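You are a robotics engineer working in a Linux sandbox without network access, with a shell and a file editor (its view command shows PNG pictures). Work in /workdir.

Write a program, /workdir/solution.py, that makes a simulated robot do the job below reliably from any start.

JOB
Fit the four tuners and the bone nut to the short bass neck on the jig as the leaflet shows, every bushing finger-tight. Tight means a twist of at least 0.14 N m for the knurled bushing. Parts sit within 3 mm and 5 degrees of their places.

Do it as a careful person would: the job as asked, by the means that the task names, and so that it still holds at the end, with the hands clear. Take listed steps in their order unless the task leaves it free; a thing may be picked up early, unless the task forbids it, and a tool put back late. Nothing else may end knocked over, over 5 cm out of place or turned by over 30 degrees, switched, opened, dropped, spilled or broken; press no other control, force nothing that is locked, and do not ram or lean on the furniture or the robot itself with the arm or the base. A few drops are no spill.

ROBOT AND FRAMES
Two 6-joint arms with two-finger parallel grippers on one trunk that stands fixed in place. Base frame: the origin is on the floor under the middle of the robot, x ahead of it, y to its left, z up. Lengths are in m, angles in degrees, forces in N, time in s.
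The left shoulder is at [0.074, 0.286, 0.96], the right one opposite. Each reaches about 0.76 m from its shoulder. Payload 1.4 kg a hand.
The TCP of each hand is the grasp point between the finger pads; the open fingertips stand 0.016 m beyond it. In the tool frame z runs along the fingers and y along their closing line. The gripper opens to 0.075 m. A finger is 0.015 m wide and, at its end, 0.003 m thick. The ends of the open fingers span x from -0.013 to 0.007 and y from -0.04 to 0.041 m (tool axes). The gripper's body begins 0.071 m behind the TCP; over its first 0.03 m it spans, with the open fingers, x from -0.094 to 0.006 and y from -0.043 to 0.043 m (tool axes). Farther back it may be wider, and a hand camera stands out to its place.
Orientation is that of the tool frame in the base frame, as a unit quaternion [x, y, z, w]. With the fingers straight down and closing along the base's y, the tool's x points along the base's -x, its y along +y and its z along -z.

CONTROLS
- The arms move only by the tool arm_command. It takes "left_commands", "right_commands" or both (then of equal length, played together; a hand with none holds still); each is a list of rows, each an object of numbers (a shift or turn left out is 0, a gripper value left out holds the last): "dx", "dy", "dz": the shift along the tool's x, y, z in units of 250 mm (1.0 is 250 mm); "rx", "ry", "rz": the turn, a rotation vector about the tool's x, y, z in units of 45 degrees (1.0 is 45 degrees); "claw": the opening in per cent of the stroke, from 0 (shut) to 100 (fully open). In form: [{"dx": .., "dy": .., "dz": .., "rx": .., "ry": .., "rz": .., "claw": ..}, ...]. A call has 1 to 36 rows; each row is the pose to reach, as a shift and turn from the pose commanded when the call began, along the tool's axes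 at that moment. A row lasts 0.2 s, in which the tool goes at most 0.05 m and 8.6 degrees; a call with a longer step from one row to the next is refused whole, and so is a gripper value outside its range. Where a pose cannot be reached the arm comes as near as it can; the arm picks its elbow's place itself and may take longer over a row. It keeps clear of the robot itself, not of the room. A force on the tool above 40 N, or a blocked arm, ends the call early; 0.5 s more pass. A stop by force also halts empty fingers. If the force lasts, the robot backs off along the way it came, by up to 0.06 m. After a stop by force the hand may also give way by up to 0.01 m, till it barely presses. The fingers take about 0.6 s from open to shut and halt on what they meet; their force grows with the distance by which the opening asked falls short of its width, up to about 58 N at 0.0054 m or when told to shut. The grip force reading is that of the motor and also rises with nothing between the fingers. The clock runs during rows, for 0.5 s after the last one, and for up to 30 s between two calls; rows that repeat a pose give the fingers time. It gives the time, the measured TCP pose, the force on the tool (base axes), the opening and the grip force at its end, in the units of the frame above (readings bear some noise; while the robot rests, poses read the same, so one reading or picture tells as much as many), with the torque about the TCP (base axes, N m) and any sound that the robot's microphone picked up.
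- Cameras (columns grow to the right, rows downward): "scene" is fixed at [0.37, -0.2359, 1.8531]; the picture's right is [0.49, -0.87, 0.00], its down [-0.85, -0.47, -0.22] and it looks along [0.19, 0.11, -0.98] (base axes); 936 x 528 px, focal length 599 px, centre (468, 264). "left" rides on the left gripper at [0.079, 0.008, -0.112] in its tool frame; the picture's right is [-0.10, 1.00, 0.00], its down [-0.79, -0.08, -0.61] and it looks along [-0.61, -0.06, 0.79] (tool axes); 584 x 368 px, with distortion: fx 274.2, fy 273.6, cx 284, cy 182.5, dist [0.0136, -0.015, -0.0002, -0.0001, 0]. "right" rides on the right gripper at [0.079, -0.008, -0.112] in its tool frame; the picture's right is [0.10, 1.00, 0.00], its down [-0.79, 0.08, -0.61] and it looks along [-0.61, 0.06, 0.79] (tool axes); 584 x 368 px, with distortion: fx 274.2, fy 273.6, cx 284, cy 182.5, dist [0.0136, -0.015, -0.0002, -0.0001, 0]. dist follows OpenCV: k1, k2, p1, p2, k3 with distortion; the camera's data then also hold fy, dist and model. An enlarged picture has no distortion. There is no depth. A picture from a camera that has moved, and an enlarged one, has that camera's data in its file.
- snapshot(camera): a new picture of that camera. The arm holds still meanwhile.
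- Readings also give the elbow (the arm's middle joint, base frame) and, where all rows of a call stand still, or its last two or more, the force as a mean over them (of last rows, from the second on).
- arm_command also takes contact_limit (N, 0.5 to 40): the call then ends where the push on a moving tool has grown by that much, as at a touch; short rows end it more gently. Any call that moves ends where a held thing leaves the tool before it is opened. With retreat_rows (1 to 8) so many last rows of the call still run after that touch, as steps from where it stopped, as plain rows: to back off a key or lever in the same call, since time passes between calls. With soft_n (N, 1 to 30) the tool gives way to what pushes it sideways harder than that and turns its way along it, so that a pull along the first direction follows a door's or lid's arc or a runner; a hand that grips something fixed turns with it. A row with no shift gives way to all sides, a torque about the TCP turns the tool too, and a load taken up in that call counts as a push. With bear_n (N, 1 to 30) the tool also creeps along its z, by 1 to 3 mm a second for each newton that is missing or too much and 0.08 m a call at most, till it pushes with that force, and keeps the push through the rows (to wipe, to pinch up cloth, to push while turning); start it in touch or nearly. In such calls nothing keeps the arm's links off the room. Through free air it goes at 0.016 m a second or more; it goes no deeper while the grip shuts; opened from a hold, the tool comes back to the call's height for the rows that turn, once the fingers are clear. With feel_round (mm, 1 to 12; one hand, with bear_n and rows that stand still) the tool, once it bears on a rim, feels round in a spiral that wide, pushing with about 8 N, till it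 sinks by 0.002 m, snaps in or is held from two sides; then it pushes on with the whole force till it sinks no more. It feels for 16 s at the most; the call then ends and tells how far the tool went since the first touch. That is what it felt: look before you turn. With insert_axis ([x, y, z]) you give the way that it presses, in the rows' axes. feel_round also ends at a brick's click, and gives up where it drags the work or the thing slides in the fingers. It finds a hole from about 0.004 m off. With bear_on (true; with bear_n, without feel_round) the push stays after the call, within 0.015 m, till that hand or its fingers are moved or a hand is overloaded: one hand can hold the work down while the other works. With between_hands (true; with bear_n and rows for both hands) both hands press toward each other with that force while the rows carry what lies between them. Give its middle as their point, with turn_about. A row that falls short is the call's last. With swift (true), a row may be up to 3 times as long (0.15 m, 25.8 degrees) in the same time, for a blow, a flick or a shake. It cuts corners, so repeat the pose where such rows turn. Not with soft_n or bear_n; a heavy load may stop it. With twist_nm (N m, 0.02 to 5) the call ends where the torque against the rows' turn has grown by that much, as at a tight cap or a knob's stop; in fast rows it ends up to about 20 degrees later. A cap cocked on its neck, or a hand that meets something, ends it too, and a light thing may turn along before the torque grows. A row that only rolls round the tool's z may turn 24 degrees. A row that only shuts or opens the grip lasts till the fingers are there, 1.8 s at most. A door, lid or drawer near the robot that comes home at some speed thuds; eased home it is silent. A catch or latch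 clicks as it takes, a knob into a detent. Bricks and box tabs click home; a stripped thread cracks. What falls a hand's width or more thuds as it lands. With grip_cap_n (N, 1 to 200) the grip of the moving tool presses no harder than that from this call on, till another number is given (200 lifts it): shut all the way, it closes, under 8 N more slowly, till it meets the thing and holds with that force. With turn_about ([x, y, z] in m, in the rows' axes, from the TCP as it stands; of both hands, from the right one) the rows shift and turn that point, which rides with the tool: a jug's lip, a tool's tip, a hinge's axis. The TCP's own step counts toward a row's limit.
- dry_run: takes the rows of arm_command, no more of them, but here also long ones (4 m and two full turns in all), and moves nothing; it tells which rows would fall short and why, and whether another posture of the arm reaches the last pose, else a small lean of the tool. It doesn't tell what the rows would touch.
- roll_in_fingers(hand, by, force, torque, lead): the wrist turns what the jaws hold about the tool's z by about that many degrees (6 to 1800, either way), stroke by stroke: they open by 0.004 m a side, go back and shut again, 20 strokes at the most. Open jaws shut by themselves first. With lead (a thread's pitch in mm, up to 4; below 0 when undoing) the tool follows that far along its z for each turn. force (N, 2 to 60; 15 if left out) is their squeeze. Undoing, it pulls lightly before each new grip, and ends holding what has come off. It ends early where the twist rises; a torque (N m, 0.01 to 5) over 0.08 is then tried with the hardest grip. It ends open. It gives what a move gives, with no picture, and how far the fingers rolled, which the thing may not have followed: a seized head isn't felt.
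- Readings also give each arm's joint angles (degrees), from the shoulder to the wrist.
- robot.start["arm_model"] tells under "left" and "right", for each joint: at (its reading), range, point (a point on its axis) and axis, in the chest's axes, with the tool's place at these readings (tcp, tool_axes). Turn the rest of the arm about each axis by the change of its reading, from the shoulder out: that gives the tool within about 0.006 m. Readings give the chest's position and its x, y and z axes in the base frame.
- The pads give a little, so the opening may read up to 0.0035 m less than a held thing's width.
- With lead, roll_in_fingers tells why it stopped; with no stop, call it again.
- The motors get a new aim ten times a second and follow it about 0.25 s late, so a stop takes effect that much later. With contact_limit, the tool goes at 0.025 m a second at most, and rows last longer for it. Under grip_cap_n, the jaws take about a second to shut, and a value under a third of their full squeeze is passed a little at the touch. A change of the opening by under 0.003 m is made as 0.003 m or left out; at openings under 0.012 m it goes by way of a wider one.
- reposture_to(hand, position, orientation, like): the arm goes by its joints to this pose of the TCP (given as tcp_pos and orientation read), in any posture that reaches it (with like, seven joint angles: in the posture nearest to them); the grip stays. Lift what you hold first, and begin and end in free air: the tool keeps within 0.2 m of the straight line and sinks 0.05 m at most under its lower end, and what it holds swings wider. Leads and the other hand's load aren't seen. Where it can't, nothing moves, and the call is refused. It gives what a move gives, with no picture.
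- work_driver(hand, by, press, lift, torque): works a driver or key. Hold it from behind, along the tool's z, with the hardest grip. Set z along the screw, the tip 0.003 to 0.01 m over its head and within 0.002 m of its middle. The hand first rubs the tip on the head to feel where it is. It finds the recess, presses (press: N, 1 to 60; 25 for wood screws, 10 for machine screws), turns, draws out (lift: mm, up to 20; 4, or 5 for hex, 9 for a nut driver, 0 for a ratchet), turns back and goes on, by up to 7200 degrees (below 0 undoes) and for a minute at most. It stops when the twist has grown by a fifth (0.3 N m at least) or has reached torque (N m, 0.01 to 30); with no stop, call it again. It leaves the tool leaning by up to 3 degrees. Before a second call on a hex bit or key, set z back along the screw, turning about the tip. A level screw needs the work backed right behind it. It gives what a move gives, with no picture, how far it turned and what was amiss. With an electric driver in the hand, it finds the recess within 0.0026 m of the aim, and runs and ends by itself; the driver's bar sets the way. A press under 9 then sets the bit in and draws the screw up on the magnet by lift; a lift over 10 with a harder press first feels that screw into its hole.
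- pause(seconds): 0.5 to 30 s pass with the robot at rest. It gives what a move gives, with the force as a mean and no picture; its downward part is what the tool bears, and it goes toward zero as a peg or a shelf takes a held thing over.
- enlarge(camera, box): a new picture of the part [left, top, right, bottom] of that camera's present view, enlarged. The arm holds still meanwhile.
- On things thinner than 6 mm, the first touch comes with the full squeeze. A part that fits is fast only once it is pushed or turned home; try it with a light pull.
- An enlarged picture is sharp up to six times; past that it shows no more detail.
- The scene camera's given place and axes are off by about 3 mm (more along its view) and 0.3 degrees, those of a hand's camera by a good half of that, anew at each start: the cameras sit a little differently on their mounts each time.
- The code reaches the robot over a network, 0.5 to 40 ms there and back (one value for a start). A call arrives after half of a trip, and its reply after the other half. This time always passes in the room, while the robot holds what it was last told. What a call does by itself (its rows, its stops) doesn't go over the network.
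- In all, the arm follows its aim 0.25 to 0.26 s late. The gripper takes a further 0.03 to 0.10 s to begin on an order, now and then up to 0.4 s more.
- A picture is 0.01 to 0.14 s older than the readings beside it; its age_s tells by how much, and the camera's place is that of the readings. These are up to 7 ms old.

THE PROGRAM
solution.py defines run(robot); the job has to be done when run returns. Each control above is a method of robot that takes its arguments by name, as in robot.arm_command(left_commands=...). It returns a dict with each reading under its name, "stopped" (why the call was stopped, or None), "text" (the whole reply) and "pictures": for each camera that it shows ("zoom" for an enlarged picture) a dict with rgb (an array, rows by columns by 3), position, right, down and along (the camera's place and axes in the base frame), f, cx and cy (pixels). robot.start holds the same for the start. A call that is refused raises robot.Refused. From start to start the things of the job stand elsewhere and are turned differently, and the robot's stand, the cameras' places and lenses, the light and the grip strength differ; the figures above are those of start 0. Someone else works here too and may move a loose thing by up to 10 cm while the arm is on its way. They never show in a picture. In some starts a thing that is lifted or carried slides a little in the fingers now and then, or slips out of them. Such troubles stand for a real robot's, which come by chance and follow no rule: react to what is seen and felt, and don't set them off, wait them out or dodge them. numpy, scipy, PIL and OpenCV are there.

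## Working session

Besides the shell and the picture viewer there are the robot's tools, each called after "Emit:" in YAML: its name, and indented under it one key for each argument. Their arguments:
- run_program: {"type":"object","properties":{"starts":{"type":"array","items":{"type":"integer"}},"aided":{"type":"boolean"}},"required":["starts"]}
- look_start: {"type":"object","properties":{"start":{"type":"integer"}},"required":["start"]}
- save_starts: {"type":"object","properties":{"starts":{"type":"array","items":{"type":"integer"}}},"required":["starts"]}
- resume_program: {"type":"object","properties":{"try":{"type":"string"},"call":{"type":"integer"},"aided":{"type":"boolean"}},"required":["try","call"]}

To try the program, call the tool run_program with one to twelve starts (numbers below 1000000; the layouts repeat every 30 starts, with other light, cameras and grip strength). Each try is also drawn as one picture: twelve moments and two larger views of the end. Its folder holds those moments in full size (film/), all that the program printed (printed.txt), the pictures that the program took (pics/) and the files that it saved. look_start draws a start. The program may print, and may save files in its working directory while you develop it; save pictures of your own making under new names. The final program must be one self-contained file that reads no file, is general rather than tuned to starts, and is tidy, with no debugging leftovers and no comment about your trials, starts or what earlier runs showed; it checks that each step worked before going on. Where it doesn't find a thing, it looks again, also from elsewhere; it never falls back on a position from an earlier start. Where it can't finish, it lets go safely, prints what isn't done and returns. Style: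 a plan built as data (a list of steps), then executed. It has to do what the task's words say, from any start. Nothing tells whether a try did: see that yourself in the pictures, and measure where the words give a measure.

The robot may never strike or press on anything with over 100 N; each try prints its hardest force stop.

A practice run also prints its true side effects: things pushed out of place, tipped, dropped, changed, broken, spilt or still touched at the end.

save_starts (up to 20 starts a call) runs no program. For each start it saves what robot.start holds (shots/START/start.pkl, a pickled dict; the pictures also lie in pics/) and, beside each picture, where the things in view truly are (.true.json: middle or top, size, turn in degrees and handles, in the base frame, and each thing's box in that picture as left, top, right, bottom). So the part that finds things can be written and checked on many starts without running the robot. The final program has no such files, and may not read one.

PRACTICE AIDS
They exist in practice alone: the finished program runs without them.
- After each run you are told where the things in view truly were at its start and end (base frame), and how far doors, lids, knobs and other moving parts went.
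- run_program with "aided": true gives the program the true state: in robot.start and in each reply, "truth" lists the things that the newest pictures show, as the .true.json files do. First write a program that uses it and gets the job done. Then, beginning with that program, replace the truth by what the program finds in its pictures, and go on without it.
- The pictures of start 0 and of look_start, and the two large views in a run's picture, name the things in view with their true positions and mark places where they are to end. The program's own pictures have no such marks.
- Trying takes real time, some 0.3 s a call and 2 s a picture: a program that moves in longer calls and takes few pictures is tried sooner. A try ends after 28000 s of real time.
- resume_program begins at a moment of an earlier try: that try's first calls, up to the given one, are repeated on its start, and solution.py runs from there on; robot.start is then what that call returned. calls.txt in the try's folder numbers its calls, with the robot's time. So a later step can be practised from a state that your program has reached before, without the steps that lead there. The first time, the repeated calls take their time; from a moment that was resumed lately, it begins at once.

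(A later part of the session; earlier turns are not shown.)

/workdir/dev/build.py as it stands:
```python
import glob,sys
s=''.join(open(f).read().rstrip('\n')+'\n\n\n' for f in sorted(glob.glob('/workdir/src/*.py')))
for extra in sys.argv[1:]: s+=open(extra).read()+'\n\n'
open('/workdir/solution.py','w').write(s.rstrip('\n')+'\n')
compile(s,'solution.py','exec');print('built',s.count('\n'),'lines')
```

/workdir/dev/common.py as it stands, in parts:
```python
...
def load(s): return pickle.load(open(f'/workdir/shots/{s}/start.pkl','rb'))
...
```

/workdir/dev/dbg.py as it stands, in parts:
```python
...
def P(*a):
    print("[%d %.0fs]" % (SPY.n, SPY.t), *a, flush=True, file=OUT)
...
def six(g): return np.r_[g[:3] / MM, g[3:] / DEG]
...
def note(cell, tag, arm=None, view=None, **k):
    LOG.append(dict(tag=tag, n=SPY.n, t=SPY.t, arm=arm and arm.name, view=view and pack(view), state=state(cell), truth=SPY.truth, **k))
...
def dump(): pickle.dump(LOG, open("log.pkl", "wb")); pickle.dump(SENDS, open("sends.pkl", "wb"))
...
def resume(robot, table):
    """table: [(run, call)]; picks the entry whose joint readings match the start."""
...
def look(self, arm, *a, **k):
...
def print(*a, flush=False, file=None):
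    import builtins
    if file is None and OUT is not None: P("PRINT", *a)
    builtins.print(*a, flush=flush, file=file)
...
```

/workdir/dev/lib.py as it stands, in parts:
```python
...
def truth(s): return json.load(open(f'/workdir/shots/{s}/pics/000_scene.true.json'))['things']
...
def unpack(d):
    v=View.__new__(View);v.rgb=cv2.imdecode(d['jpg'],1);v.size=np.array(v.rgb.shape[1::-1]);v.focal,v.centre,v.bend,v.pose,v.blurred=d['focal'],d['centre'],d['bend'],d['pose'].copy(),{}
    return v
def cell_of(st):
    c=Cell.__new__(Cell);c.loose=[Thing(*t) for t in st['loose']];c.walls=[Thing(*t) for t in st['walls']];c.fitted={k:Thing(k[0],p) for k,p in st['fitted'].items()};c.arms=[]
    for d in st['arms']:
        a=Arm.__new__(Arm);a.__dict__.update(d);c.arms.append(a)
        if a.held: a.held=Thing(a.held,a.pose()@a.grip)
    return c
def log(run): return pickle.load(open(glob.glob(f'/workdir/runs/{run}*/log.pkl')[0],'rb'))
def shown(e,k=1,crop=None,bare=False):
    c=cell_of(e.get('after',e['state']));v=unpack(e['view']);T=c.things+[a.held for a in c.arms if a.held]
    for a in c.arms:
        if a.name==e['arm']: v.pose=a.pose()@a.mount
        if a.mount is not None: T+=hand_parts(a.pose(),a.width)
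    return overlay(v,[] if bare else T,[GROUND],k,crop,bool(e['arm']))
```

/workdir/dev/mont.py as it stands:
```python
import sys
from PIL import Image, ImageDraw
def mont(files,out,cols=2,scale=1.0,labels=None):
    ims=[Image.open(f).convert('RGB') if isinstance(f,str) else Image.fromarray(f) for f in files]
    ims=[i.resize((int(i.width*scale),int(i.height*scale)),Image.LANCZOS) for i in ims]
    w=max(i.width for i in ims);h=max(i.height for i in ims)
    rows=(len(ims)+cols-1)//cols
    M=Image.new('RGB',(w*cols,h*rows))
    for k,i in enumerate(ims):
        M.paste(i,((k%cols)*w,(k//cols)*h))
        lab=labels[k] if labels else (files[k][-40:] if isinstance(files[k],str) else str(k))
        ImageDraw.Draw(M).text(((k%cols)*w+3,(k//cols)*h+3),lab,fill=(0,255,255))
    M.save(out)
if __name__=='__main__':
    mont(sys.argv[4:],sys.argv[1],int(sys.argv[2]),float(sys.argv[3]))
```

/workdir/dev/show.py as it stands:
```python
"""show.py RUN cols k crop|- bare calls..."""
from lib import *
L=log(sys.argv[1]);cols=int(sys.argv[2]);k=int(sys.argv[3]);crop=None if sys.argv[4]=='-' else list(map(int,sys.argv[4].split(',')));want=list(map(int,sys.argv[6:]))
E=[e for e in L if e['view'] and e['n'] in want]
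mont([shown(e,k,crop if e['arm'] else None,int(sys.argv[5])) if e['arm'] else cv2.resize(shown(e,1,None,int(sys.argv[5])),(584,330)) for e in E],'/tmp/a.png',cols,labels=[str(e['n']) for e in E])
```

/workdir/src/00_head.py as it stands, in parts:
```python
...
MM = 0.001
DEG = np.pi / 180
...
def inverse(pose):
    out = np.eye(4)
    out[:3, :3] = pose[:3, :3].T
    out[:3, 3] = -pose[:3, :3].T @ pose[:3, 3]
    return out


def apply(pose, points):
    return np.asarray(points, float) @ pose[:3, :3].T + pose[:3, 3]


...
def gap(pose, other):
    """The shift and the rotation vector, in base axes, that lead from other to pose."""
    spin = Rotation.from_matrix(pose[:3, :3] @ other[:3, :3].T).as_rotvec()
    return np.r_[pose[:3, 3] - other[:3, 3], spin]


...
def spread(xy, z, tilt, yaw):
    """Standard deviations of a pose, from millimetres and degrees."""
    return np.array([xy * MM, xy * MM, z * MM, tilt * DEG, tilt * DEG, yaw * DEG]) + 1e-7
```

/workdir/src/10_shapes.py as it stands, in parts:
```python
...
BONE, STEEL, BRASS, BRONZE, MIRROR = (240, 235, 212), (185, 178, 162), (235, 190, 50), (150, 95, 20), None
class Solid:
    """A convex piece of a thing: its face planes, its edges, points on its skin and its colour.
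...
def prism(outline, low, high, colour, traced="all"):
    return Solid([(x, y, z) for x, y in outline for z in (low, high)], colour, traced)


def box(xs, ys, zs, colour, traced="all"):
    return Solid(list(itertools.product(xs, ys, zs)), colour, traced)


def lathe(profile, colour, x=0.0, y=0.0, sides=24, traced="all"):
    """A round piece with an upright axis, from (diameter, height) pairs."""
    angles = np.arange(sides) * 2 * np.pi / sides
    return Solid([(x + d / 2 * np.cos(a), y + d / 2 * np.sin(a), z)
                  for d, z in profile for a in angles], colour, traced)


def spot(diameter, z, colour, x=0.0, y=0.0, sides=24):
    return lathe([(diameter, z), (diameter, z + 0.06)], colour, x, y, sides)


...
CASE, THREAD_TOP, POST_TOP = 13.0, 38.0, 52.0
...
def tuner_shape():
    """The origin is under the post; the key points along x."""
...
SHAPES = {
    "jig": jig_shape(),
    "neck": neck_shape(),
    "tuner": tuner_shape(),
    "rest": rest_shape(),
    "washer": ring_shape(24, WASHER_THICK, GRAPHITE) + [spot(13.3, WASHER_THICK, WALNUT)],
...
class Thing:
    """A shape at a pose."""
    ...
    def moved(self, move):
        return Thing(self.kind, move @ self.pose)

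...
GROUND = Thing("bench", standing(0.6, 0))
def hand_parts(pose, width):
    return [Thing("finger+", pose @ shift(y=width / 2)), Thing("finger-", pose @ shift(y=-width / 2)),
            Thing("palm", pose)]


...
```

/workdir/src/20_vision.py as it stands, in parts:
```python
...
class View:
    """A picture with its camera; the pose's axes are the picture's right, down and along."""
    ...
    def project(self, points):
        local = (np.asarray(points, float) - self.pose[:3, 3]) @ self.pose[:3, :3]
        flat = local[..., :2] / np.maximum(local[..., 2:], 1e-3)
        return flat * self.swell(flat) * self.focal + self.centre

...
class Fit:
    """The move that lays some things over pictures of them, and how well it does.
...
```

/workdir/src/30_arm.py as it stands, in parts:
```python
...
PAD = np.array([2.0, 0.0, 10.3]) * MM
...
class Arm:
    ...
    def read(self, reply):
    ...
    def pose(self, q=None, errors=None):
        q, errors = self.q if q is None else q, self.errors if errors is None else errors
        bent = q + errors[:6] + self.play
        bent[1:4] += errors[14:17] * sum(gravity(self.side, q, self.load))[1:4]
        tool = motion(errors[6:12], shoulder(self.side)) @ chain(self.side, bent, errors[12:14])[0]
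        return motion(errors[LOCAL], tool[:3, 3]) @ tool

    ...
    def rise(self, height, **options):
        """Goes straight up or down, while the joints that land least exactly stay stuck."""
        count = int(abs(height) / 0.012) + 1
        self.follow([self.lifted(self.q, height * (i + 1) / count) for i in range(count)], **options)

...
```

View /workdir/runs/024_start3/film.png

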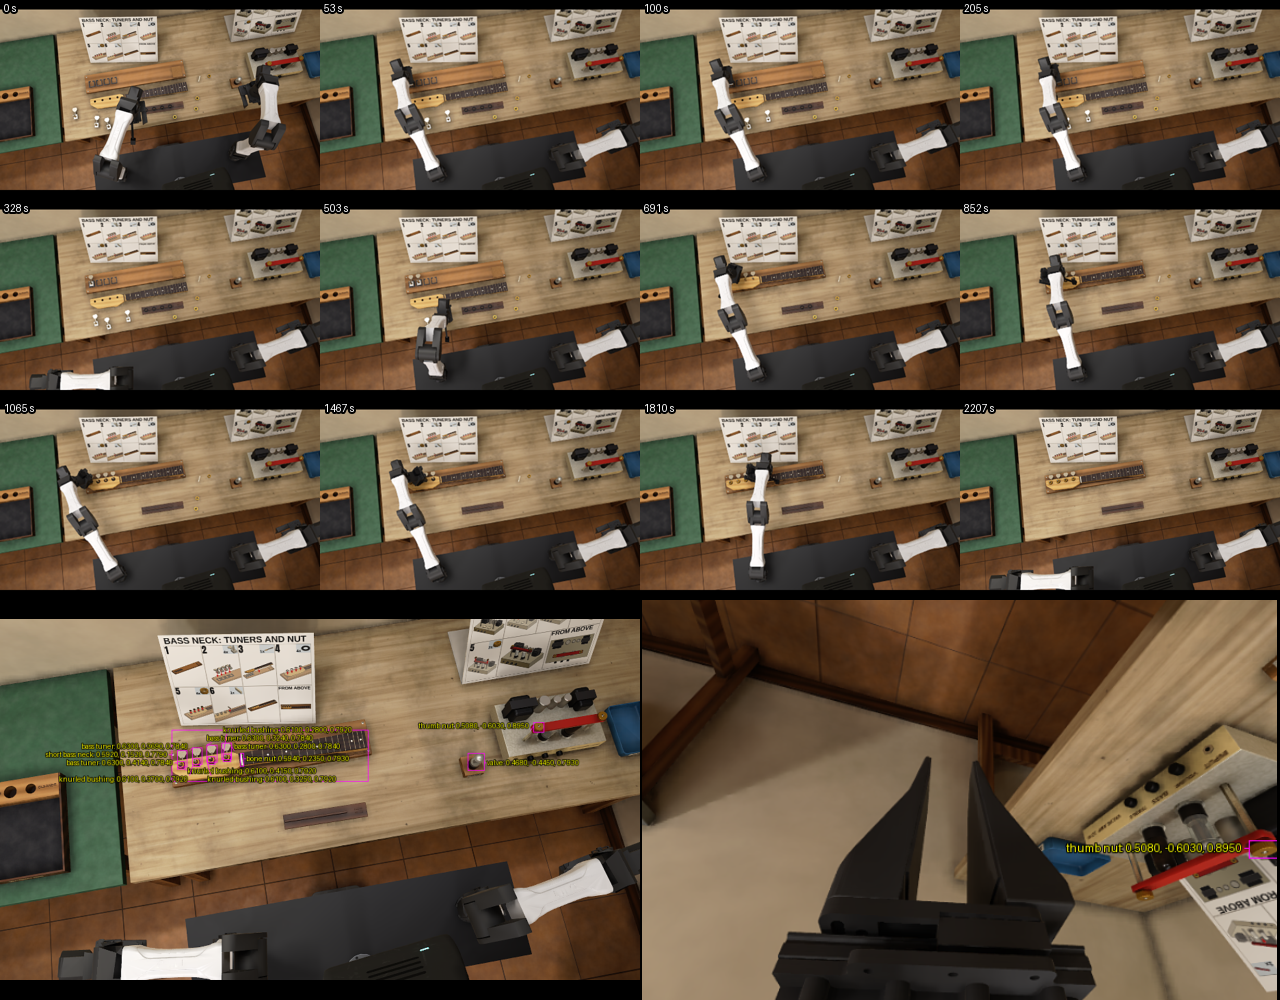

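```bash
cd /workdir; for r in 0 2 3 9; do echo == $r; python - <<EOF
import re
L=open('runs/024_start$r/log.txt').read().split('\n')
out=[];last=None;presses=0;pick=[]
for i,l in enumerate(L):
    if 'STEP' in l or 'PRINT' in l: print(l[:110])
    if 'LEG' in l: leg=l[l.index('LEG'):][:62];presses=0;pick=[]
    m=re.search(r'refit (tuner|washer|bushing|nut) \[(.*?)\].*q (\S+).*at \[(.*)\]',l)
    if m:
        last=m.group(4)
        if presses==0: pick.append('%s'%m.group(2).split()[0])
    if ' press ' in l: presses+=1
    m=re.search(r'fingers (30.0|36.0|34.0|18.0) ->',l)
    if m and last: print('    ',leg,'| presses',presses,'| at',last,'| dx',' '.join(pick[:7]))
EOF
done 2>&1 | grep -v "bushing . tight" | cut -c1-200 | grep -v STEP
```

```text
== 0
     LEG tuner left 524,210 y0 l44 -> 709,164 y-0 l44 w 11.8 tilt 0 | presses 1 | at -1.9  0.8 17.8 | dx -1.5 -0.8 0. -0. -0.1
     LEG tuner left 497,135 y-87 l48 -> 708,119 y-0 l48 w 11.8 tilt | presses 1 | at   0.9 -44.5  18.8 | dx -0. -0.1 -0.1 0.1 -0.1 -0.1
     LEG tuner left 441,22 y-12 l52 -> 708,75 y-12 l52 w 11.8 tilt  | presses 2 | at   0.5 -90.   19.5 | dx 0.6 0.1 0.2 -0.1
     LEG tuner left 431,-93 y-117 l56 -> 707,31 y-18 l56 w 11.8 til | presses 5 | at   -3.2 -133.3   18.8 | dx 0.4 0.2 0.2 0.
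[228 359s] PRINT the neck over the posts: the right camera does not show what it should
[262 408s] PRINT the neck over the posts: the right camera does not show what it should
[297 458s] PRINT the neck over the posts: the right camera does not show what it should
[331 505s] PRINT the neck over the posts: the right camera does not show what it should
[362 550s] PRINT the neck over the posts: the right camera does not show what it should
== 2
     LEG tuner left 455,471 y35 l32 -> 657,364 y-0 l32 w 11.8 tilt  | presses 1 | at  0.3  0.5 19.1 | dx -0. 0.2 -0. -0.1
[120 152s] PRINT tuner 2 in its pocket: the tuner does not go into its place
     LEG tuner left 412,202 y74 l40 -> 658,323 y-48 l40 w 11.8 tilt | presses 3 | at  -0.5 -44.6  17.3 | dx -0.5 -0.4 -0.2 -0.1
     LEG tuner left 382,313 y-6 l32 -> 657,274 y-0 l32 w 11.8 tilt  | presses 2 | at  -1.7 -89.7  20.2 | dx -0.4 -0.1 -0. -0.1
     LEG tuner left 398,400 y90 l32 -> 657,229 y-0 l32 w 11.8 tilt  | presses 6 | at    2.1 -135.2   18.8 | dx 0.3 0.1 -0.1 0.1
[300 386s] PRINT the neck over the posts: the left arm was stopped: stopped in row 7 (left hand): the held thi
     LEG washer left 411,117 y-48 l32 -> 658,365 y-12 l32 w 24.0 ti | presses 2 | at -0.4  0.1 63.4 | dx -0.3 -0.
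     LEG washer left 411,69 y-48 l32 -> 658,320 y-24 l32 w 24.0 til | presses 2 | at  -0.6 -46.2  59.7 | dx -0.2 -0.1
     LEG washer left 412,21 y-48 l32 -> 657,275 y-24 l32 w 24.0 til | presses 3 | at   0.2 -91.   61.7 | dx -0.2 -0.1 0.
     LEG washer left 412,-27 y-48 l32 -> 657,230 y-24 l32 w 24.0 ti | presses 2 | at    0.3 -134.8   65.9 | dx -0. -0.
     LEG bushing left 408,-180 y-24 l32 -> 658,365 y-12 l32 w 20.3  | presses 2 | at -1.1 -1.  64.4 | dx 0.9 0.8 -0. -0.
     LEG bushing left 408,-180 y-24 l32 -> 658,365 y-12 l32 w 20.3  | presses 2 | at -0.   0.  53.9 | dx 0.9 0.8 -0. -0.
     LEG bushing left 463,-42 y36 l32 -> 657,319 y-0 l32 w 20.3 til | presses 2 | at  -0.1 -45.6  60.5 | dx -0.8 -0.1 0. -0.
     LEG bushing left 463,-42 y36 l32 -> 657,319 y-0 l32 w 20.3 til | presses 2 | at  -0.  -45.   54.1 | dx -0.8 -0.1 0. -0.
     LEG bushing left 461,-43 y30 l32 -> 657,275 y-24 l32 w 20.3 ti | presses 4 | at  -1.  -90.5  65.8 | dx -0.6 0.3 -0. -0. -0.1
     LEG bushing left 461,-43 y30 l32 -> 657,275 y-24 l32 w 20.3 ti | presses 4 | at   0.  -90.   53.5 | dx -0.6 0.3 -0. -0. -0.1
     LEG bushing left 466,-42 y36 l32 -> 657,230 y-24 l32 w 20.3 ti | presses 2 | at   -1.8 -134.8   65.6 | dx -0.7 0. 0. -0.
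     LEG bushing left 466,-42 y36 l32 -> 657,230 y-24 l32 w 20.3 ti | presses 2 | at    0.  -135.    53.7 | dx -0.7 0. 0. -0.
     LEG nut left 393,-159 y1 l32 -> 645,184 y-0 l32 w 4.8 tilt 0.0 | presses 1 | at  -14.1 -179.2   49.2 | dx 0.9 -0.3 0. -0.
== 3
     LEG tuner left 429,527 y2 l24 -> 610,409 y0 l24 w 11.8 tilt 0. | presses 5 | at -2.9 -0.3 18.9 | dx 0. -0.6 0.1 -0. -0.1 -0.1
[183 209s] PRINT tuner 2 in its pocket: the tuner does not go into its place
[271 309s] PRINT tuner 2 in its pocket: the tuner does not go into its place
     LEG tuner left 368,412 y2 l24 -> 611,364 y0 l24 w 11.8 tilt 0. | presses 3 | at  -2.2 -44.8  18.1 | dx -1. -0.2 -0.2 0. -0.1
[406 465s] PRINT tuner 3 in its pocket: the tuner does not go into its place
     LEG tuner left 363,225 y0 l20 -> 611,319 y0 l20 w 11.8 tilt 0. | presses 5 | at  -3.5 -90.4  18.4 | dx -0.5 -0.2 -0.3 -0.1
     LEG tuner left 337,341 y9 l20 -> 612,274 y0 l20 w 11.8 tilt 0. | presses 1 | at   -0.6 -134.9   17.7 | dx -0.3 -0. 0. 0.1 0.2 0.2
     LEG washer left 398,115 y-61 l24 -> 611,410 y-12 l24 w 24.0 ti | presses 2 | at -1.4 -0.3 60.8 | dx -0. -0. -0.
     LEG washer left 398,67 y-55 l24 -> 611,366 y-30 l24 w 24.0 til | presses 2 | at  -2.2 -44.9  61.9 | dx 0.1 -0.
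     LEG washer left 398,18 y-55 l20 -> 611,319 y0 l20 w 24.0 tilt  | presses 2 | at  -0.4 -90.4  65.1 | dx 0. 0.
     LEG washer left 397,-30 y-55 l20 -> 612,274 y0 l20 w 24.0 tilt | presses 2 | at   -0.8 -135.    61.2 | dx -0. -0. 0.
     LEG bushing left 328,-47 y0 l24 -> 610,409 y0 l24 w 20.3 tilt  | presses 2 | at -0.8 -0.3 61.  | dx 0.3 0.3 -0.2 -0.1
     LEG bushing left 328,-47 y0 l24 -> 610,409 y0 l24 w 20.3 tilt  | presses 2 | at  0.   0.  53.7 | dx 0.3 0.3 -0.2 -0.1
     LEG bushing left 417,-198 y-48 l32 -> 610,367 y-48 l32 w 20.3  | presses 2 | at  -1.7 -45.5  60.  | dx 0.6 -0.3 -0.1 -0.
     LEG bushing left 417,-198 y-48 l32 -> 610,367 y-48 l32 w 20.3  | presses 2 | at   0.  -45.   53.1 | dx 0.6 -0.3 -0.1 -0.
     LEG bushing left 357,-179 y-48 l20 -> 611,319 y0 l20 w 20.3 ti | presses 2 | at  -1.3 -90.   62.8 | dx 0.6 0.1 0.2 0. -0.
     LEG bushing left 357,-179 y-48 l20 -> 611,319 y0 l20 w 20.3 ti | presses 2 | at   0.  -90.   53.9 | dx 0.6 0.1 0.2 0. -0.
     LEG bushing right 545,-301 y108 l0 -> 350,-80 y-6 l0 w 20.3 ti | presses 1 | at -264.  -490.1   22.8 | dx -0.2 -0.3 0.2
     LEG bushing left 347,-82 y12 l20 -> 612,274 y0 l20 w 20.3 tilt | presses 2 | at   -2.  -135.3   60.9 | dx 0.6 0.3 0. 0. -0.
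     LEG bushing left 347,-82 y12 l20 -> 612,274 y0 l20 w 20.3 tilt | presses 2 | at   -0. -135.   54. | dx 0.6 0.3 0. 0. -0.
     LEG nut left 345,-81 y0 l20 -> 600,229 y0 l20 w 4.8 tilt 0.0 l | presses 3 | at  -15.2 -179.6   47.9 | dx 0.6 0.1 -0. -0. -0. -0.
== 9
     LEG tuner left 491,220 y1 l44 -> 708,259 y0 l44 w 11.8 tilt 0. | presses 5 | at -2.5 -0.  20.  | dx -2.2 -0.6 0. -0. 0.
[184 252s] PRINT tuner 2 in its pocket: the tuner does not go into its place
     LEG tuner left 503,350 y-0 l44 -> 708,214 y0 l44 w 11.8 tilt 0 | presses 5 | at  -3.  -45.3  19.5 | dx -0.1 -0.5 0.1 -0. 0.
     LEG tuner left 467,149 y2 l44 -> 708,170 y-12 l44 w 11.8 tilt  | presses 4 | at   1.2 -90.3  16.7 | dx 1. 0.4 0.3 0.1 0. 0.
[478 591s] PRINT tuner 4 in its pocket: the tuner does not go into its place
[496 620s] PRINT tuner 4 in its pocket: the tuner is not where it was
     LEG tuner left 429,90 y-33 l48 -> 707,126 y-18 l48 w 11.8 tilt | presses 5 | at   -3.4 -133.7   17.6 | dx -0.9 -1.2 0.1 0.2
     LEG washer left 482,-12 y-48 l44 -> 708,260 y-18 l44 w 24.0 ti | presses 2 | at -0.9 -0.8 60.  | dx -0. 0. 0.
     LEG washer left 482,-60 y-48 l44 -> 708,215 y-18 l44 w 24.0 ti | presses 2 | at  -0.9 -44.9  62.4 | dx 0.1 0.
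     LEG washer left 482,-108 y-48 l44 -> 708,170 y-12 l44 w 24.0 t | presses 3 | at  -1.3 -89.9  57.6 | dx 0. 0.
     LEG washer left 482,-156 y-48 l48 -> 707,126 y-24 l48 w 24.0 t | presses 2 | at   -1.3 -134.7   59.5 | dx -0. 0.
     LEG bushing left 427,-236 y-36 l44 -> 708,260 y-18 l44 w 20.3  | presses 2 | at -0.2  0.4 60.8 | dx 0.7 -0.1 0. 0.
     LEG bushing left 427,-236 y-36 l44 -> 708,260 y-18 l44 w 20.3  | presses 2 | at  0.   0.  54.4 | dx 0.7 -0.1 0. 0.
     LEG bushing left 440,44 y29 l44 -> 708,214 y0 l44 w 20.3 tilt  | presses 2 | at  -0.5 -45.9  64.6 | dx 0. 0.8 -0. -0.
     LEG bushing left 440,44 y29 l44 -> 708,214 y0 l44 w 20.3 tilt  | presses 2 | at   0.  -45.   54.1 | dx 0. 0.8 -0. -0.
     LEG bushing left 448,56 y0 l48 -> 707,169 y0 l48 w 20.3 tilt 0 | presses 2 | at  -0.3 -89.9  65.9 | dx -0.3 -0.3 0. -0.
     LEG bushing left 448,56 y0 l48 -> 707,169 y0 l48 w 20.3 tilt 0 | presses 2 | at  -0.  -90.   54.1 | dx -0.3 -0.3 0. -0.
     LEG bushing left 444,48 y42 l48 -> 707,126 y-18 l48 w 20.3 til | presses 2 | at   -0.6 -134.4   64.4 | dx 1.5 0.3 0. 0.
     LEG bushing left 444,48 y42 l48 -> 707,126 y-18 l48 w 20.3 til | presses 2 | at   -0.  -135.    54.2 | dx 1.5 0.3 0. 0.
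     LEG nut left 444,49 y-0 l52 -> 694,79 y0 l52 w 4.8 tilt 0.0 la | presses 3 | at  -13.9 -179.2   48.3 | dx -0. 0.1 0. 0. 0.
     LEG nut left 444,49 y-0 l52 -> 694,79 y0 l52 w 4.8 tilt 0.0 la | presses 3 | at  -12.  -180.    47.5 | dx -0. 0.1 0. 0. 0.
```

```bash
cd /workdir/dev; python show.py 024_start3 2 3 160,100,400,300 0 23 101 103 107
```

```text
(no output)
```

View /tmp/a.png

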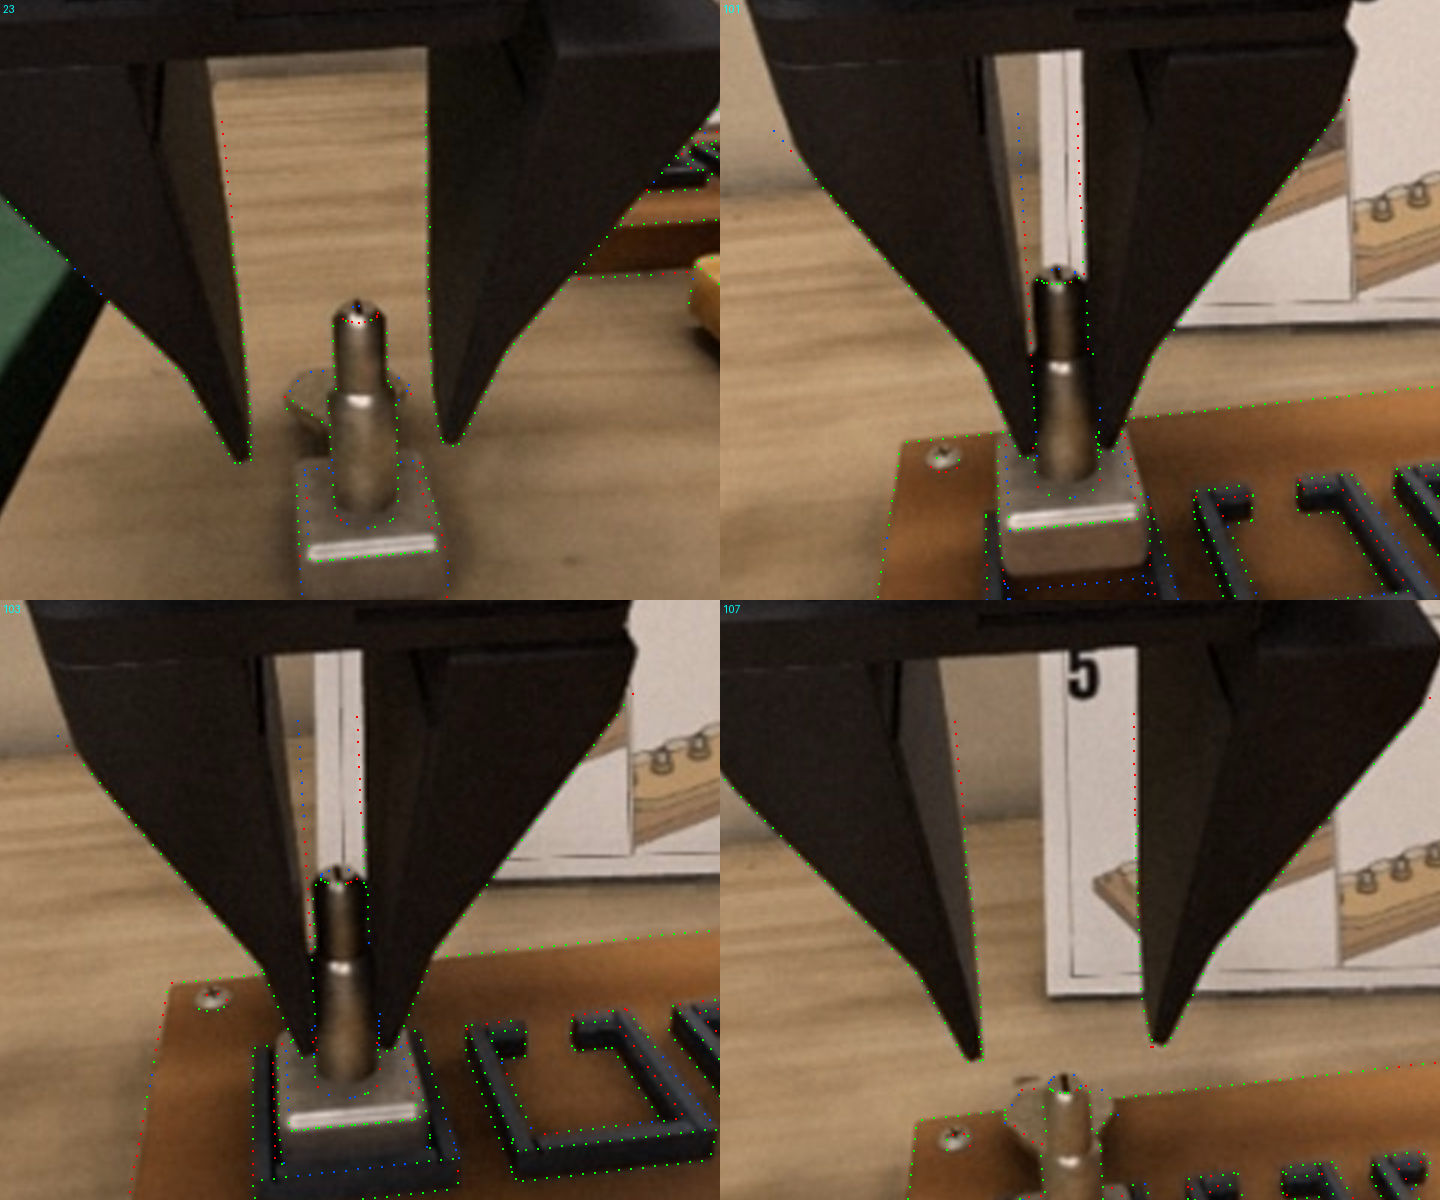

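```bash
cd /workdir; cut -c1-150 runs/024_start3/log.txt | sed -n 260,282p; cd dev; python show.py 024_start3 3 5 215,90,325,200 1 132 145 164 239 264 327; cp /tmp/a.png /tmp/b.png;  python show.py 024_start3 3 5 215,90,325,200 0 132 145 164 239 264 327
```

```text
[330 381s]  settle [ 0.9  0.7 -2.4 -0.   0.6  0.5] -> [ 0.3 -0.3 -0.8 -0.3  0.8 -0.4] 1 steps 
[331 381s] look l [-0.1  0.3  0.   0.   0.   0. ] q 0.69 n 890 cpu 0.2
[331 381s]  refit tuner [-0.  -0.   0.1 -0.1 -0.1  0. ] q 0.56 n 119 at [  1.5 -44.1  31.8]
[331 381s]  settle [ 0.4 -0.6 -0.8 -0.2  0.8 -0.4]
[332 384s]  press [ -3.   -1.  -14.   -0.2   1.2  -0.1] of 13.8 F [-1.7, -0.5, 1.5] part [610.6 364.3  17.7]
[333 384s] look l [0.2 0.5 0.3 0.  0.  0. ] q 0.70 n 966 cpu 0.2
[333 384s]  refit tuner [-0.  -0.   0.  -0.  -0.1 -0.1] q 0.61 n 101 at [ -2.2 -44.8  18.1]
[335 386s]  fingers 30.0 -> 29.9  0 N
[337 388s] look l [-0.2  0.2 -0.2 -0.  -0.   0. ] q 0.69 n 748 cpu 0.2
[337 388s]  refit tuner [ 0.1  0.2  0.1  0.   0.1 -0. ] q 0.60 n 125 at [  0.1 -44.8  18.1]
[337 388s] STEP tuner 3 in its pocket
[337 388s] LEG tuner left 361,223 y-0 l20 -> 611,319 y0 l20 w 11.8 tilt 0.0 last cost 0.4 cpu 2.5
[339 394s] look l [-0.1  0.7  1.  -0.2 -0.2 -0.1] q 0.73 n 1261 cpu 0.4
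[339 394s]  refit tuner [-0.9  0.  -0.  -0.  -0.   0.3] q 0.56 n 146 at [-251.9 -185.2   -0. ]
[339 394s]  settle [-1.3  0.6 -1.6  0.6  0.4  1.3]
[341 396s] look l [ 0.1  0.1 -0.4  0.   0.  -0.1] q 0.73 n 1117 cpu 0.5
[341 396s]  refit tuner [ 0.2 -0.   0.   0.   0.  -0.2] q 0.55 n 155 at [-251.8 -185.2   -0. ]
[343 399s]  settle [-3.9  1.5 -5.5  0.9  1.1  1.3] -> [-0.4 -0.8 -0.2 -0.   0.2  0.1] 2 steps 
[344 402s]  fingers 4.8 -> 10.8  32 N
[347 406s] look l [-0.3  1.3 -0.5  0.2  0.1  0.3] q 0.62 n 971 cpu 0.4
[347 406s]  refit tuner [-0.1 -0.   0.2  0.3  0.1 -0.2] q 0.55 n 118 at [ -1.  -88.8  40.8]
[351 411s]  settle [ 6.6 -0.9 -9.8 -0.7 -1.1 -0.5] -> [-0.3  0.   0.7 -0.4  0.3 -0.2] 4 steps 
[352 411s] look l [ 0.1 -0.  -0.3  0.1  0.   0.1] q 0.63 n 1011 cpu 0.3
```

View /tmp/a.png

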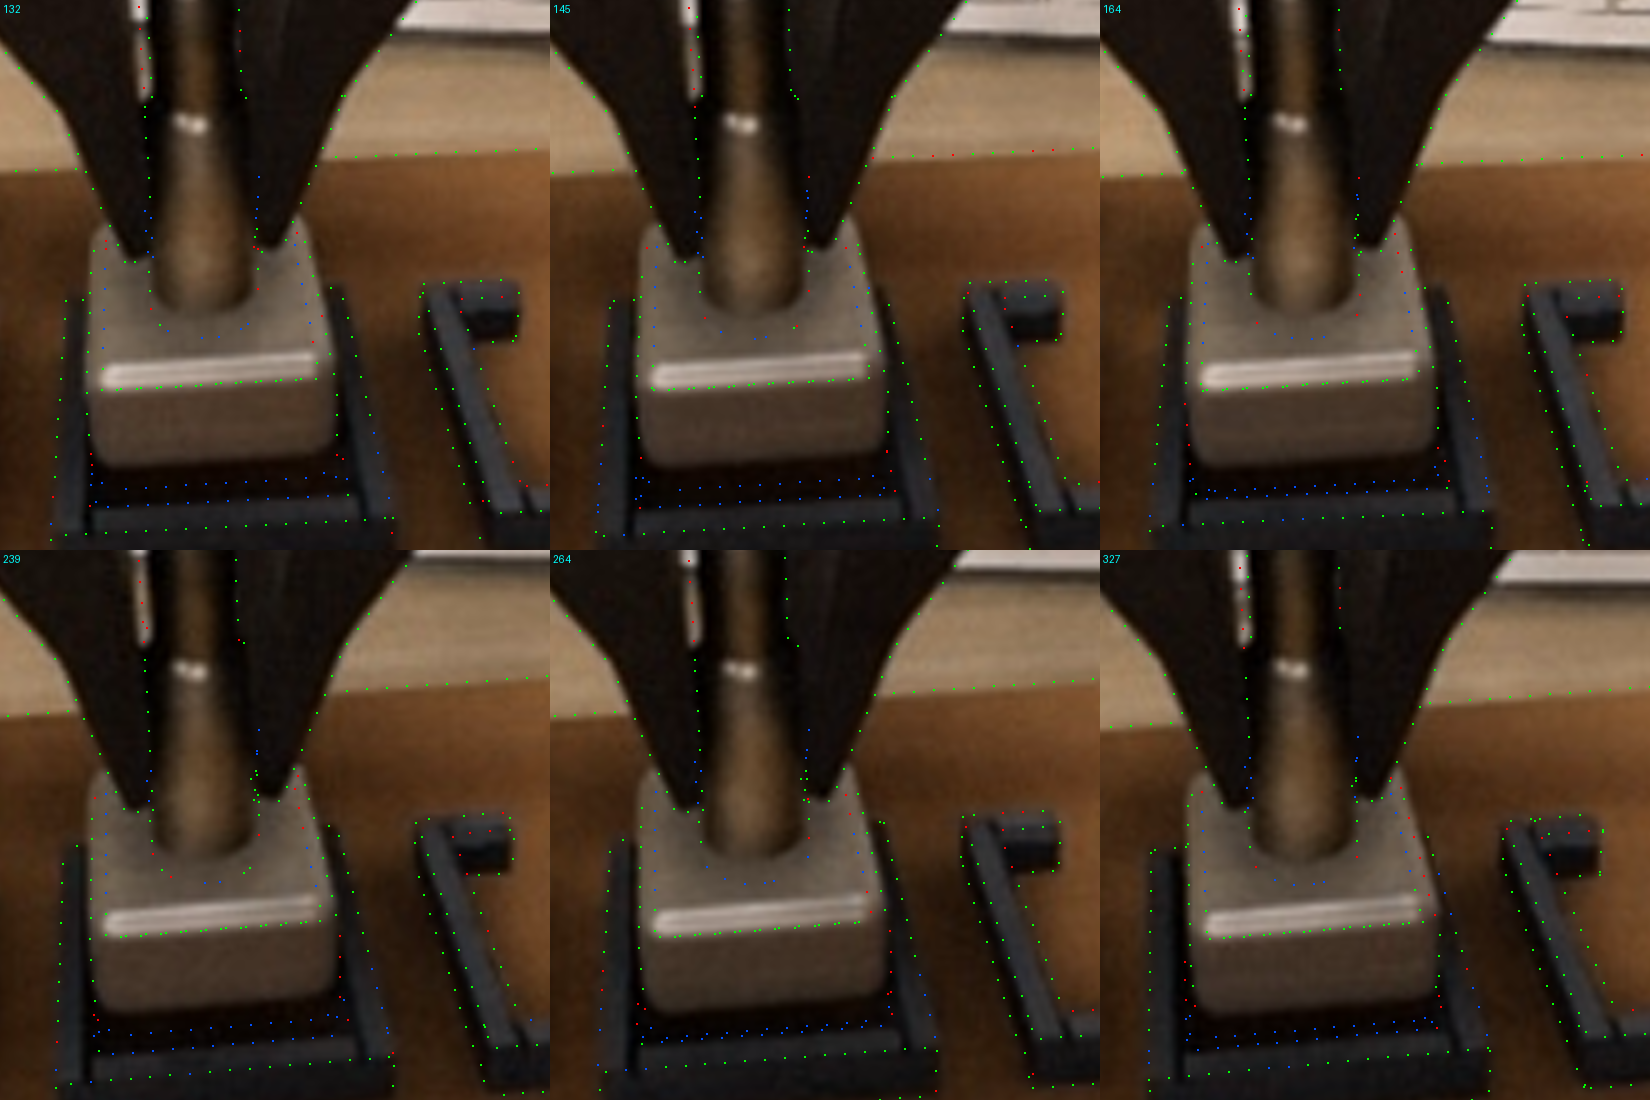

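```bash
cd /workdir/dev; cat > t36.py <<'EOF'
from lib import *
# views of tuners: pre-grip and held
ims=[];lab=[]
for r in (0,2,3,9):
    L=log('024_start%d'%r)
    E=[e for e in L if e['tag']=='look' and 'after' in e]
    prev=None;k=0
    for e in E:
        c=cell_of(e['after']);a=[a for a in c.arms if a.name==e['arm']][0]
        if a.held and a.held.kind=='tuner' and prev is not None and k<3:
            for ee in (prev,):
                cc=cell_of(ee['after']);aa=[a for a in cc.arms if a.name==ee['arm']][0]
                v=unpack(ee['view']);v.pose=aa.pose()@aa.mount
                p=v.project(apply(aa.pose(),PAD)+[0,0,-0.012]).astype(int)
                ims.append(shown(ee,4,(p[0]-50,p[1]-50,p[0]+50,p[1]+50)));lab.append('%d:%d'%(r,ee['n']))
            k+=1
        prev=None if a.held else e
mont(ims,'/tmp/a.png',4,labels=lab)
EOF
python t36.py
```

```text
(no output)
```

View /tmp/a.png

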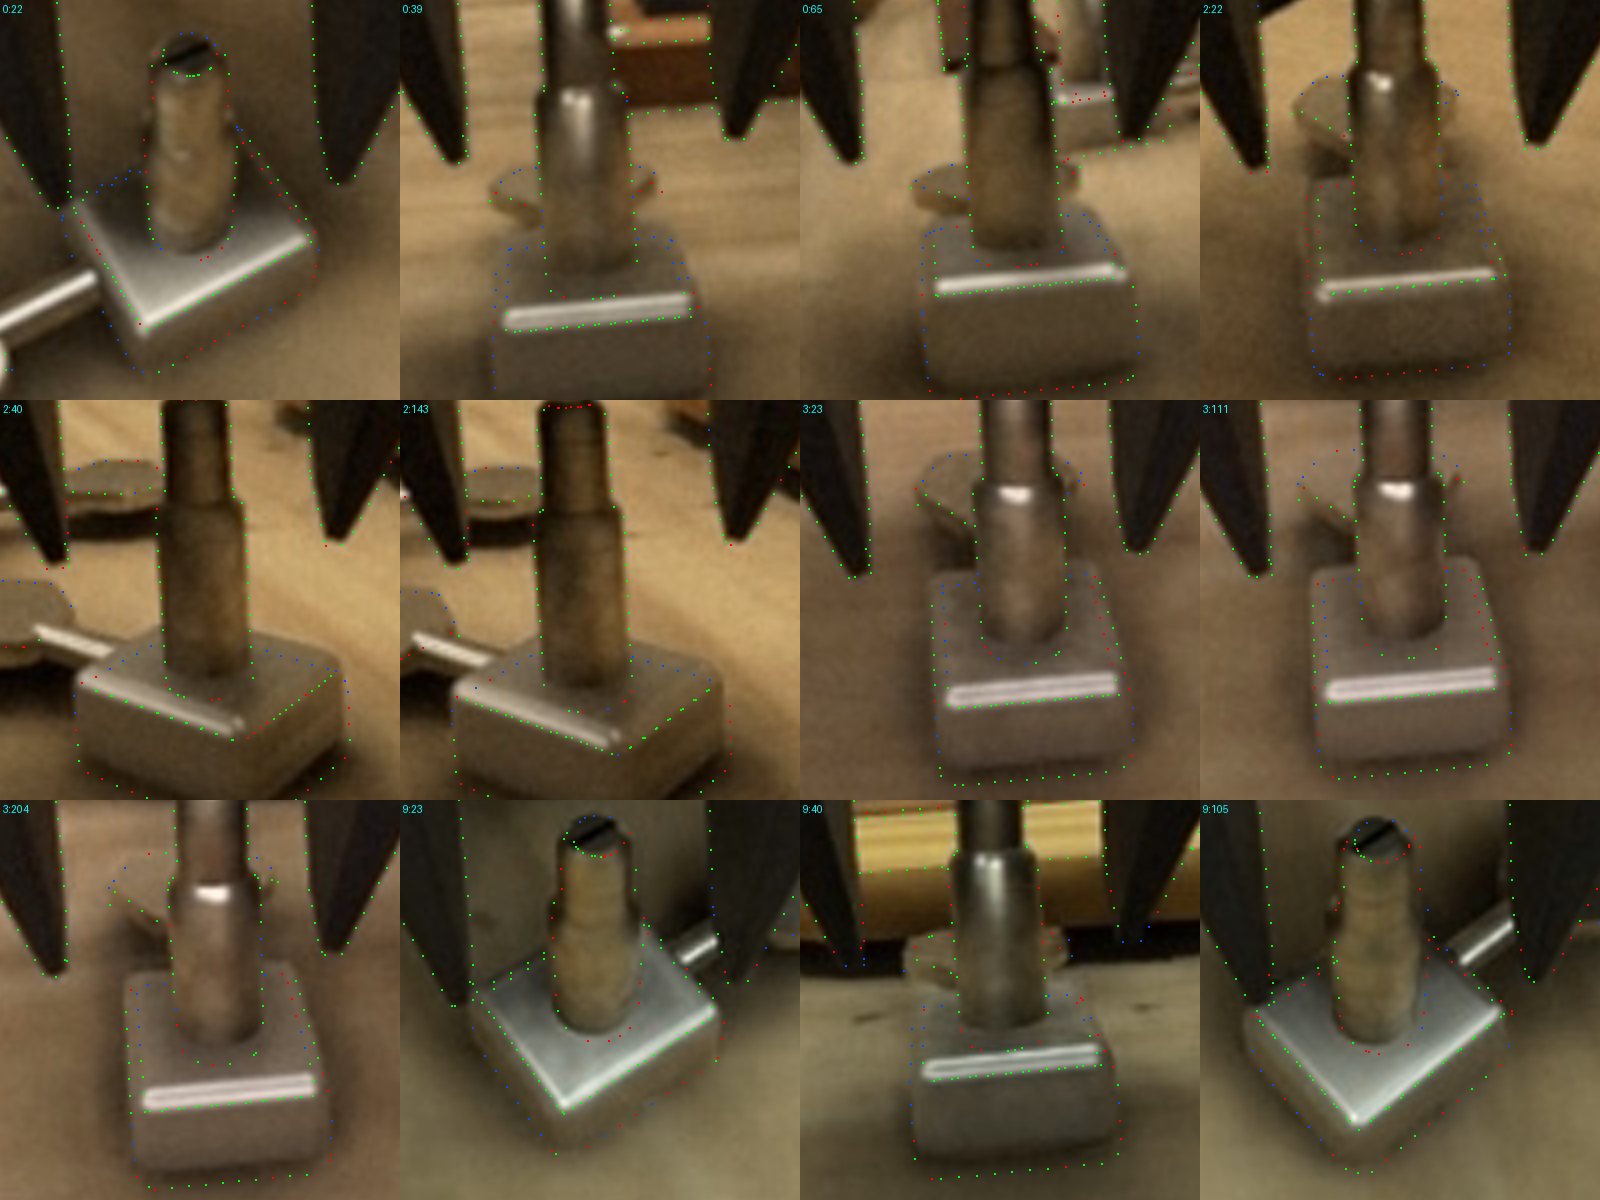

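```bash
cd /workdir/dev; python - <<'EOF'
from lib import *
print([ (t['name'],t['size']) for t in truth(3) if 'tuner' in t['name'] or 'nut' in t['name']])
EOF
cat > t37.py <<'EOF'
from lib import *
import os
# dataset: (view with pose from non-tuner anchors, survey tuner pose, others)
if not os.path.exists('/tmp/tun.pkl'):
    D=[]
    for r in (0,2,3,9):
        L=log('024_start%d'%r);fresh=None
        for i,e in enumerate(L):
            if e['tag']=='panorama': fresh=[p for k,p in L[i+1]['state']['loose'] if k=='tuner'] if i+1<len(L) else []
            if e['tag']!='look': continue
            c=cell_of(e['state']);a=[a for a in c.arms if a.name==e['arm']][0]
            if a.held or ('neck',0) in c.fitted: continue
            v=unpack(e['view']);v.pose=a.pose()@a.mount
            tun=[t for t in c.loose if t.kind=='tuner']
            for t in tun:
                d=[np.linalg.norm(p[:3,3]-t.place) for p in fresh]
                if d and min(d)<0.004 and np.linalg.norm(t.place-apply(a.pose(),PAD))<0.085:
                    t.pose=fresh[int(np.argmin(d))]
                    anchors=[x for x in c.things if x.kind!='tuner'];hand=hand_parts(a.pose(),a.width)+[GROUND]
                    D.append(dict(r=r,n=e['n'],view=e['view'],vp=v.pose.copy(),t=t.pose,others=[(x.kind,x.pose) for x in c.things+hand if x is not t]))
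    pickle.dump(D,open('/tmp/tun.pkl','wb'))
D=pickle.load(open('/tmp/tun.pkl','rb'))
for d in D: d['v']=unpack(d['view']);d['v'].pose=d['vp']
def model(hx=15.2,hy=12.8,top=12.5,band=11.2,ins=0.1,bot=1.0,mirror=False):
    key = [(x, side * y) for x, y in ((30.6, 5.9), (44.3, 14.7), (55.0, 9.8)) for side in (-1, 1)]
    def rb(rounding): return [(sx * (hx - a), sy * (hy - b), z) for sx in (-1, 1) for sy in (-1, 1) for a, b, z in rounding]
    case=rb([(0, 2, bot), (2, 0, bot), (bot, 2, 0), (2, bot, 0), (0, 2, band), (2, 0, band)])
    lid=rb([(ins,2,band),(2,ins,band),(2,2,top)])
    return [Solid(case, None if mirror else STEEL), Solid(lid,(225,222,212)),
            prism(key, 8.2, 11.7, STEEL, "upper"), box((15, 31), (-2.2, 2.2), (7.8, 12), STEEL, "none"),
            lathe([(11.8, top), (11.8, THREAD_TOP - 1.5), (9, THREAD_TOP)], MIRROR),
            lathe([(9, THREAD_TOP), (9, POST_TOP - 2.5), (6.2, POST_TOP)], MIRROR),
            spot(6.2, POST_TOP, STEEL, sides=16)]
def test(m,name):
    SHAPES['tuner']=m;R=[]
    for d in D:
        t=Thing('tuner',d['t']);o=[Thing(*x) for x in d['others']]
        f=Fit([d['v']],[t],o,t.place,spread(3,0,0,4),(4,3,1.5));g=gap(t.moved(f.move).pose,t.pose)
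        al=d['v'].pose[:2,2]/np.linalg.norm(d['v'].pose[:2,2])
        R.append((g[:2]@al/MM,(g[1]*al[0]-g[0]*al[1])/MM,g[5]/DEG,f.quality,f.quality*f.count))
    R=np.array(R);print(name,len(R),'mean',R.mean(0),'sd',R.std(0)[:3],flush=True);return R
if __name__=='__main__':
    test(tuner_shape(),'old')
    test(model(),'new')
    for k,vals in dict(top=(12,13,13.5),band=(10.2,10.7,11.7),bot=(0.3,1.5,2),hx=(14.7,15.5),hy=(12.4,13.1),mirror=(True,)).items():
        for x in vals: test(model(**{k:x}),'%s=%s'%(k,x))
EOF
time python t37.py
```

```text
[('bone nut', [0.005, 0.038, 0.011]), ('bass tuner', [0.029, 0.07, 0.052]), ('bass tuner', [0.029, 0.07, 0.052]), ('bass tuner', [0.029, 0.07, 0.052]), ('bass tuner', [0.029, 0.07, 0.052])]
old 51 mean [-0.59  0.05 -0.12  0.55 81.77] sd [0.8  0.39 0.45]
new 51 mean [ 1.64  0.12  0.1   0.5  68.  ] sd [1.   0.39 0.32]
top=12 51 mean [ 1.59  0.13  0.09  0.49 67.47] sd [1.07 0.38 0.34]
top=13 51 mean [ 1.53  0.11  0.08  0.5  67.96] sd [0.94 0.37 0.34]
top=13.5 51 mean [ 1.41  0.13  0.14  0.49 67.47] sd [0.9  0.39 0.35]
band=10.2 51 mean [ 1.05  0.15  0.    0.45 62.3 ] sd [1.57 0.44 0.45]
band=10.7 51 mean [ 1.24  0.18  0.02  0.48 65.46] sd [1.43 0.41 0.42]
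band=11.7 51 mean [ 1.5   0.13  0.14  0.51 70.82] sd [0.8  0.38 0.45]
bot=0.3 51 mean [ 1.58  0.14  0.08  0.5  69.61] sd [1.07 0.36 0.33]
bot=1.5 51 mean [ 1.54  0.08  0.11  0.49 67.11] sd [0.94 0.39 0.34]
bot=2 51 mean [ 1.71  0.12  0.09  0.5  67.88] sd [1.   0.36 0.37]
hx=14.7 51 mean [ 1.64  0.08  0.15  0.51 69.15] sd [0.93 0.35 0.34]
hx=15.5 51 mean [ 1.56  0.14  0.08  0.49 67.47] sd [1.12 0.43 0.33]
hy=12.4 51 mean [ 1.63  0.08  0.18  0.5  68.55] sd [1.04 0.36 0.46]
hy=13.1 51 mean [ 1.68  0.16  0.04  0.49 68.26] sd [1.08 0.41 0.37]
mirror=True 51 mean [ 1.84  0.06  0.12  0.55 75.21] sd [0.9  0.44 0.33]
real	0m19.400s
user	0m19.477s
sys	0m0.104s
```

```bash
cd /workdir; cat > dev/e10.py <<'EOF'
def zoom(cell, arm, point, size=(146, 92)):
    view = cell.look(arm, list(cell.fitted.values()))
    c = np.clip(view.project(point) - np.array(size) / 2, 0, view.size - size).astype(int)
    pic = cell.robot.enlarge(camera=arm.name, box=[*c.tolist(), *(c + size).tolist()])["pictures"]["zoom"]
    z = View(pic); raw = View(cell.robot.snapshot(camera=arm.name)["pictures"][arm.name])
    P("zoom", z.size, z.focal, z.centre, six(gap(z.pose, raw.pose)))
    z.pose = view.pose @ inverse(raw.pose) @ z.pose
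    note(cell, "hzoom", arm, z)
def run(robot):
    cell = resume(robot, [("024_start3", 103)]); arm = cell.arms[0]
    zoom(cell, arm, arm.held.place + [0, 0, .012]); zoom(cell, arm, arm.held.place + [0, 0, .04])
    arm.rise(0.02)
    zoom(cell, arm, arm.held.place + [0, 0, .012]); zoom(cell, arm, arm.held.place + [0, 0, .04])
    dump()
EOF
python dev/build.py dev/dbg.py dev/e10.py
```

```text
built 1880 lines
```

Emit:
resume_program:
  try: "024_start3"
  call: 103

```text
start 3: the program ran to its end; ended at 123 s after 14 calls; force stops 0; side effects: new tuner is still touched; picture: runs/025_start3/film.png
truly, at the start (base frame, m): short bass neck middle [0.486, 0.145, 0.755], turned -89.0 degrees; bone nut middle [0.534, -0.233, 0.745], turned -115.0 degrees; bass tuner middle [0.45, 0.533, 0.766], turned -88.0 degrees; washer middle [0.396, 0.119, 0.756], turned -91.0 degrees; bass tuner middle [0.379, 0.414, 0.766], turned -98.0 degrees; washer middle [0.395, 0.071, 0.756], turned -91.0 degrees; bass tuner middle [0.357, 0.351, 0.766], turned -81.0 degrees; washer middle [0.395, 0.023, 0.756], turned -91.0 degrees; bass tuner middle [0.38, 0.229, 0.766], turned -90.0 degrees; washer middle [0.394, -0.025, 0.756], turned -91.0 degrees; knurled bushing middle [0.327, -0.041, 0.744], turned 102.0 degrees; knurled bushing middle [0.354, -0.174, 0.744], turned -150.0 degrees; knurled bushing middle [0.416, -0.195, 0.744], turned -103.0 degrees; knurled bushing middle [0.541, -0.297, 0.744], turned -40.0 degrees; valve middle [0.468, -0.445, 0.793], turned -90.0 degrees; valve holder middle [0.468, -0.445, 0.751], turned -90.0 degrees
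truly, at the end (base frame, m): short bass neck middle [0.486, 0.145, 0.755], turned -89.0 degrees; bone nut middle [0.534, -0.233, 0.745], turned -115.0 degrees; bass tuner middle [0.628, 0.414, 0.805], turned -91.0 degrees; washer middle [0.396, 0.119, 0.756], turned -91.0 degrees; washer middle [0.395, 0.071, 0.756], turned -91.0 degrees; bass tuner middle [0.357, 0.351, 0.766], turned -81.0 degrees; washer middle [0.395, 0.023, 0.756], turned -91.0 degrees; bass tuner middle [0.38, 0.229, 0.766], turned -90.0 degrees; washer middle [0.394, -0.025, 0.756], turned -91.0 degrees; knurled bushing middle [0.327, -0.041, 0.744], turned 102.0 degrees; knurled bushing middle [0.354, -0.174, 0.744], turned -150.0 degrees; knurled bushing middle [0.416, -0.195, 0.744], turned -103.0 degrees; knurled bushing middle [0.541, -0.297, 0.744], turned -40.0 degrees; tuner leaflet middle [0.819, 0.189, 0.873], turned -99.0 degrees; valve middle [0.468, -0.445, 0.793], turned -90.0 degrees; thumb nut middle [0.508, -0.603, 0.895], turned -90.0 degrees
```

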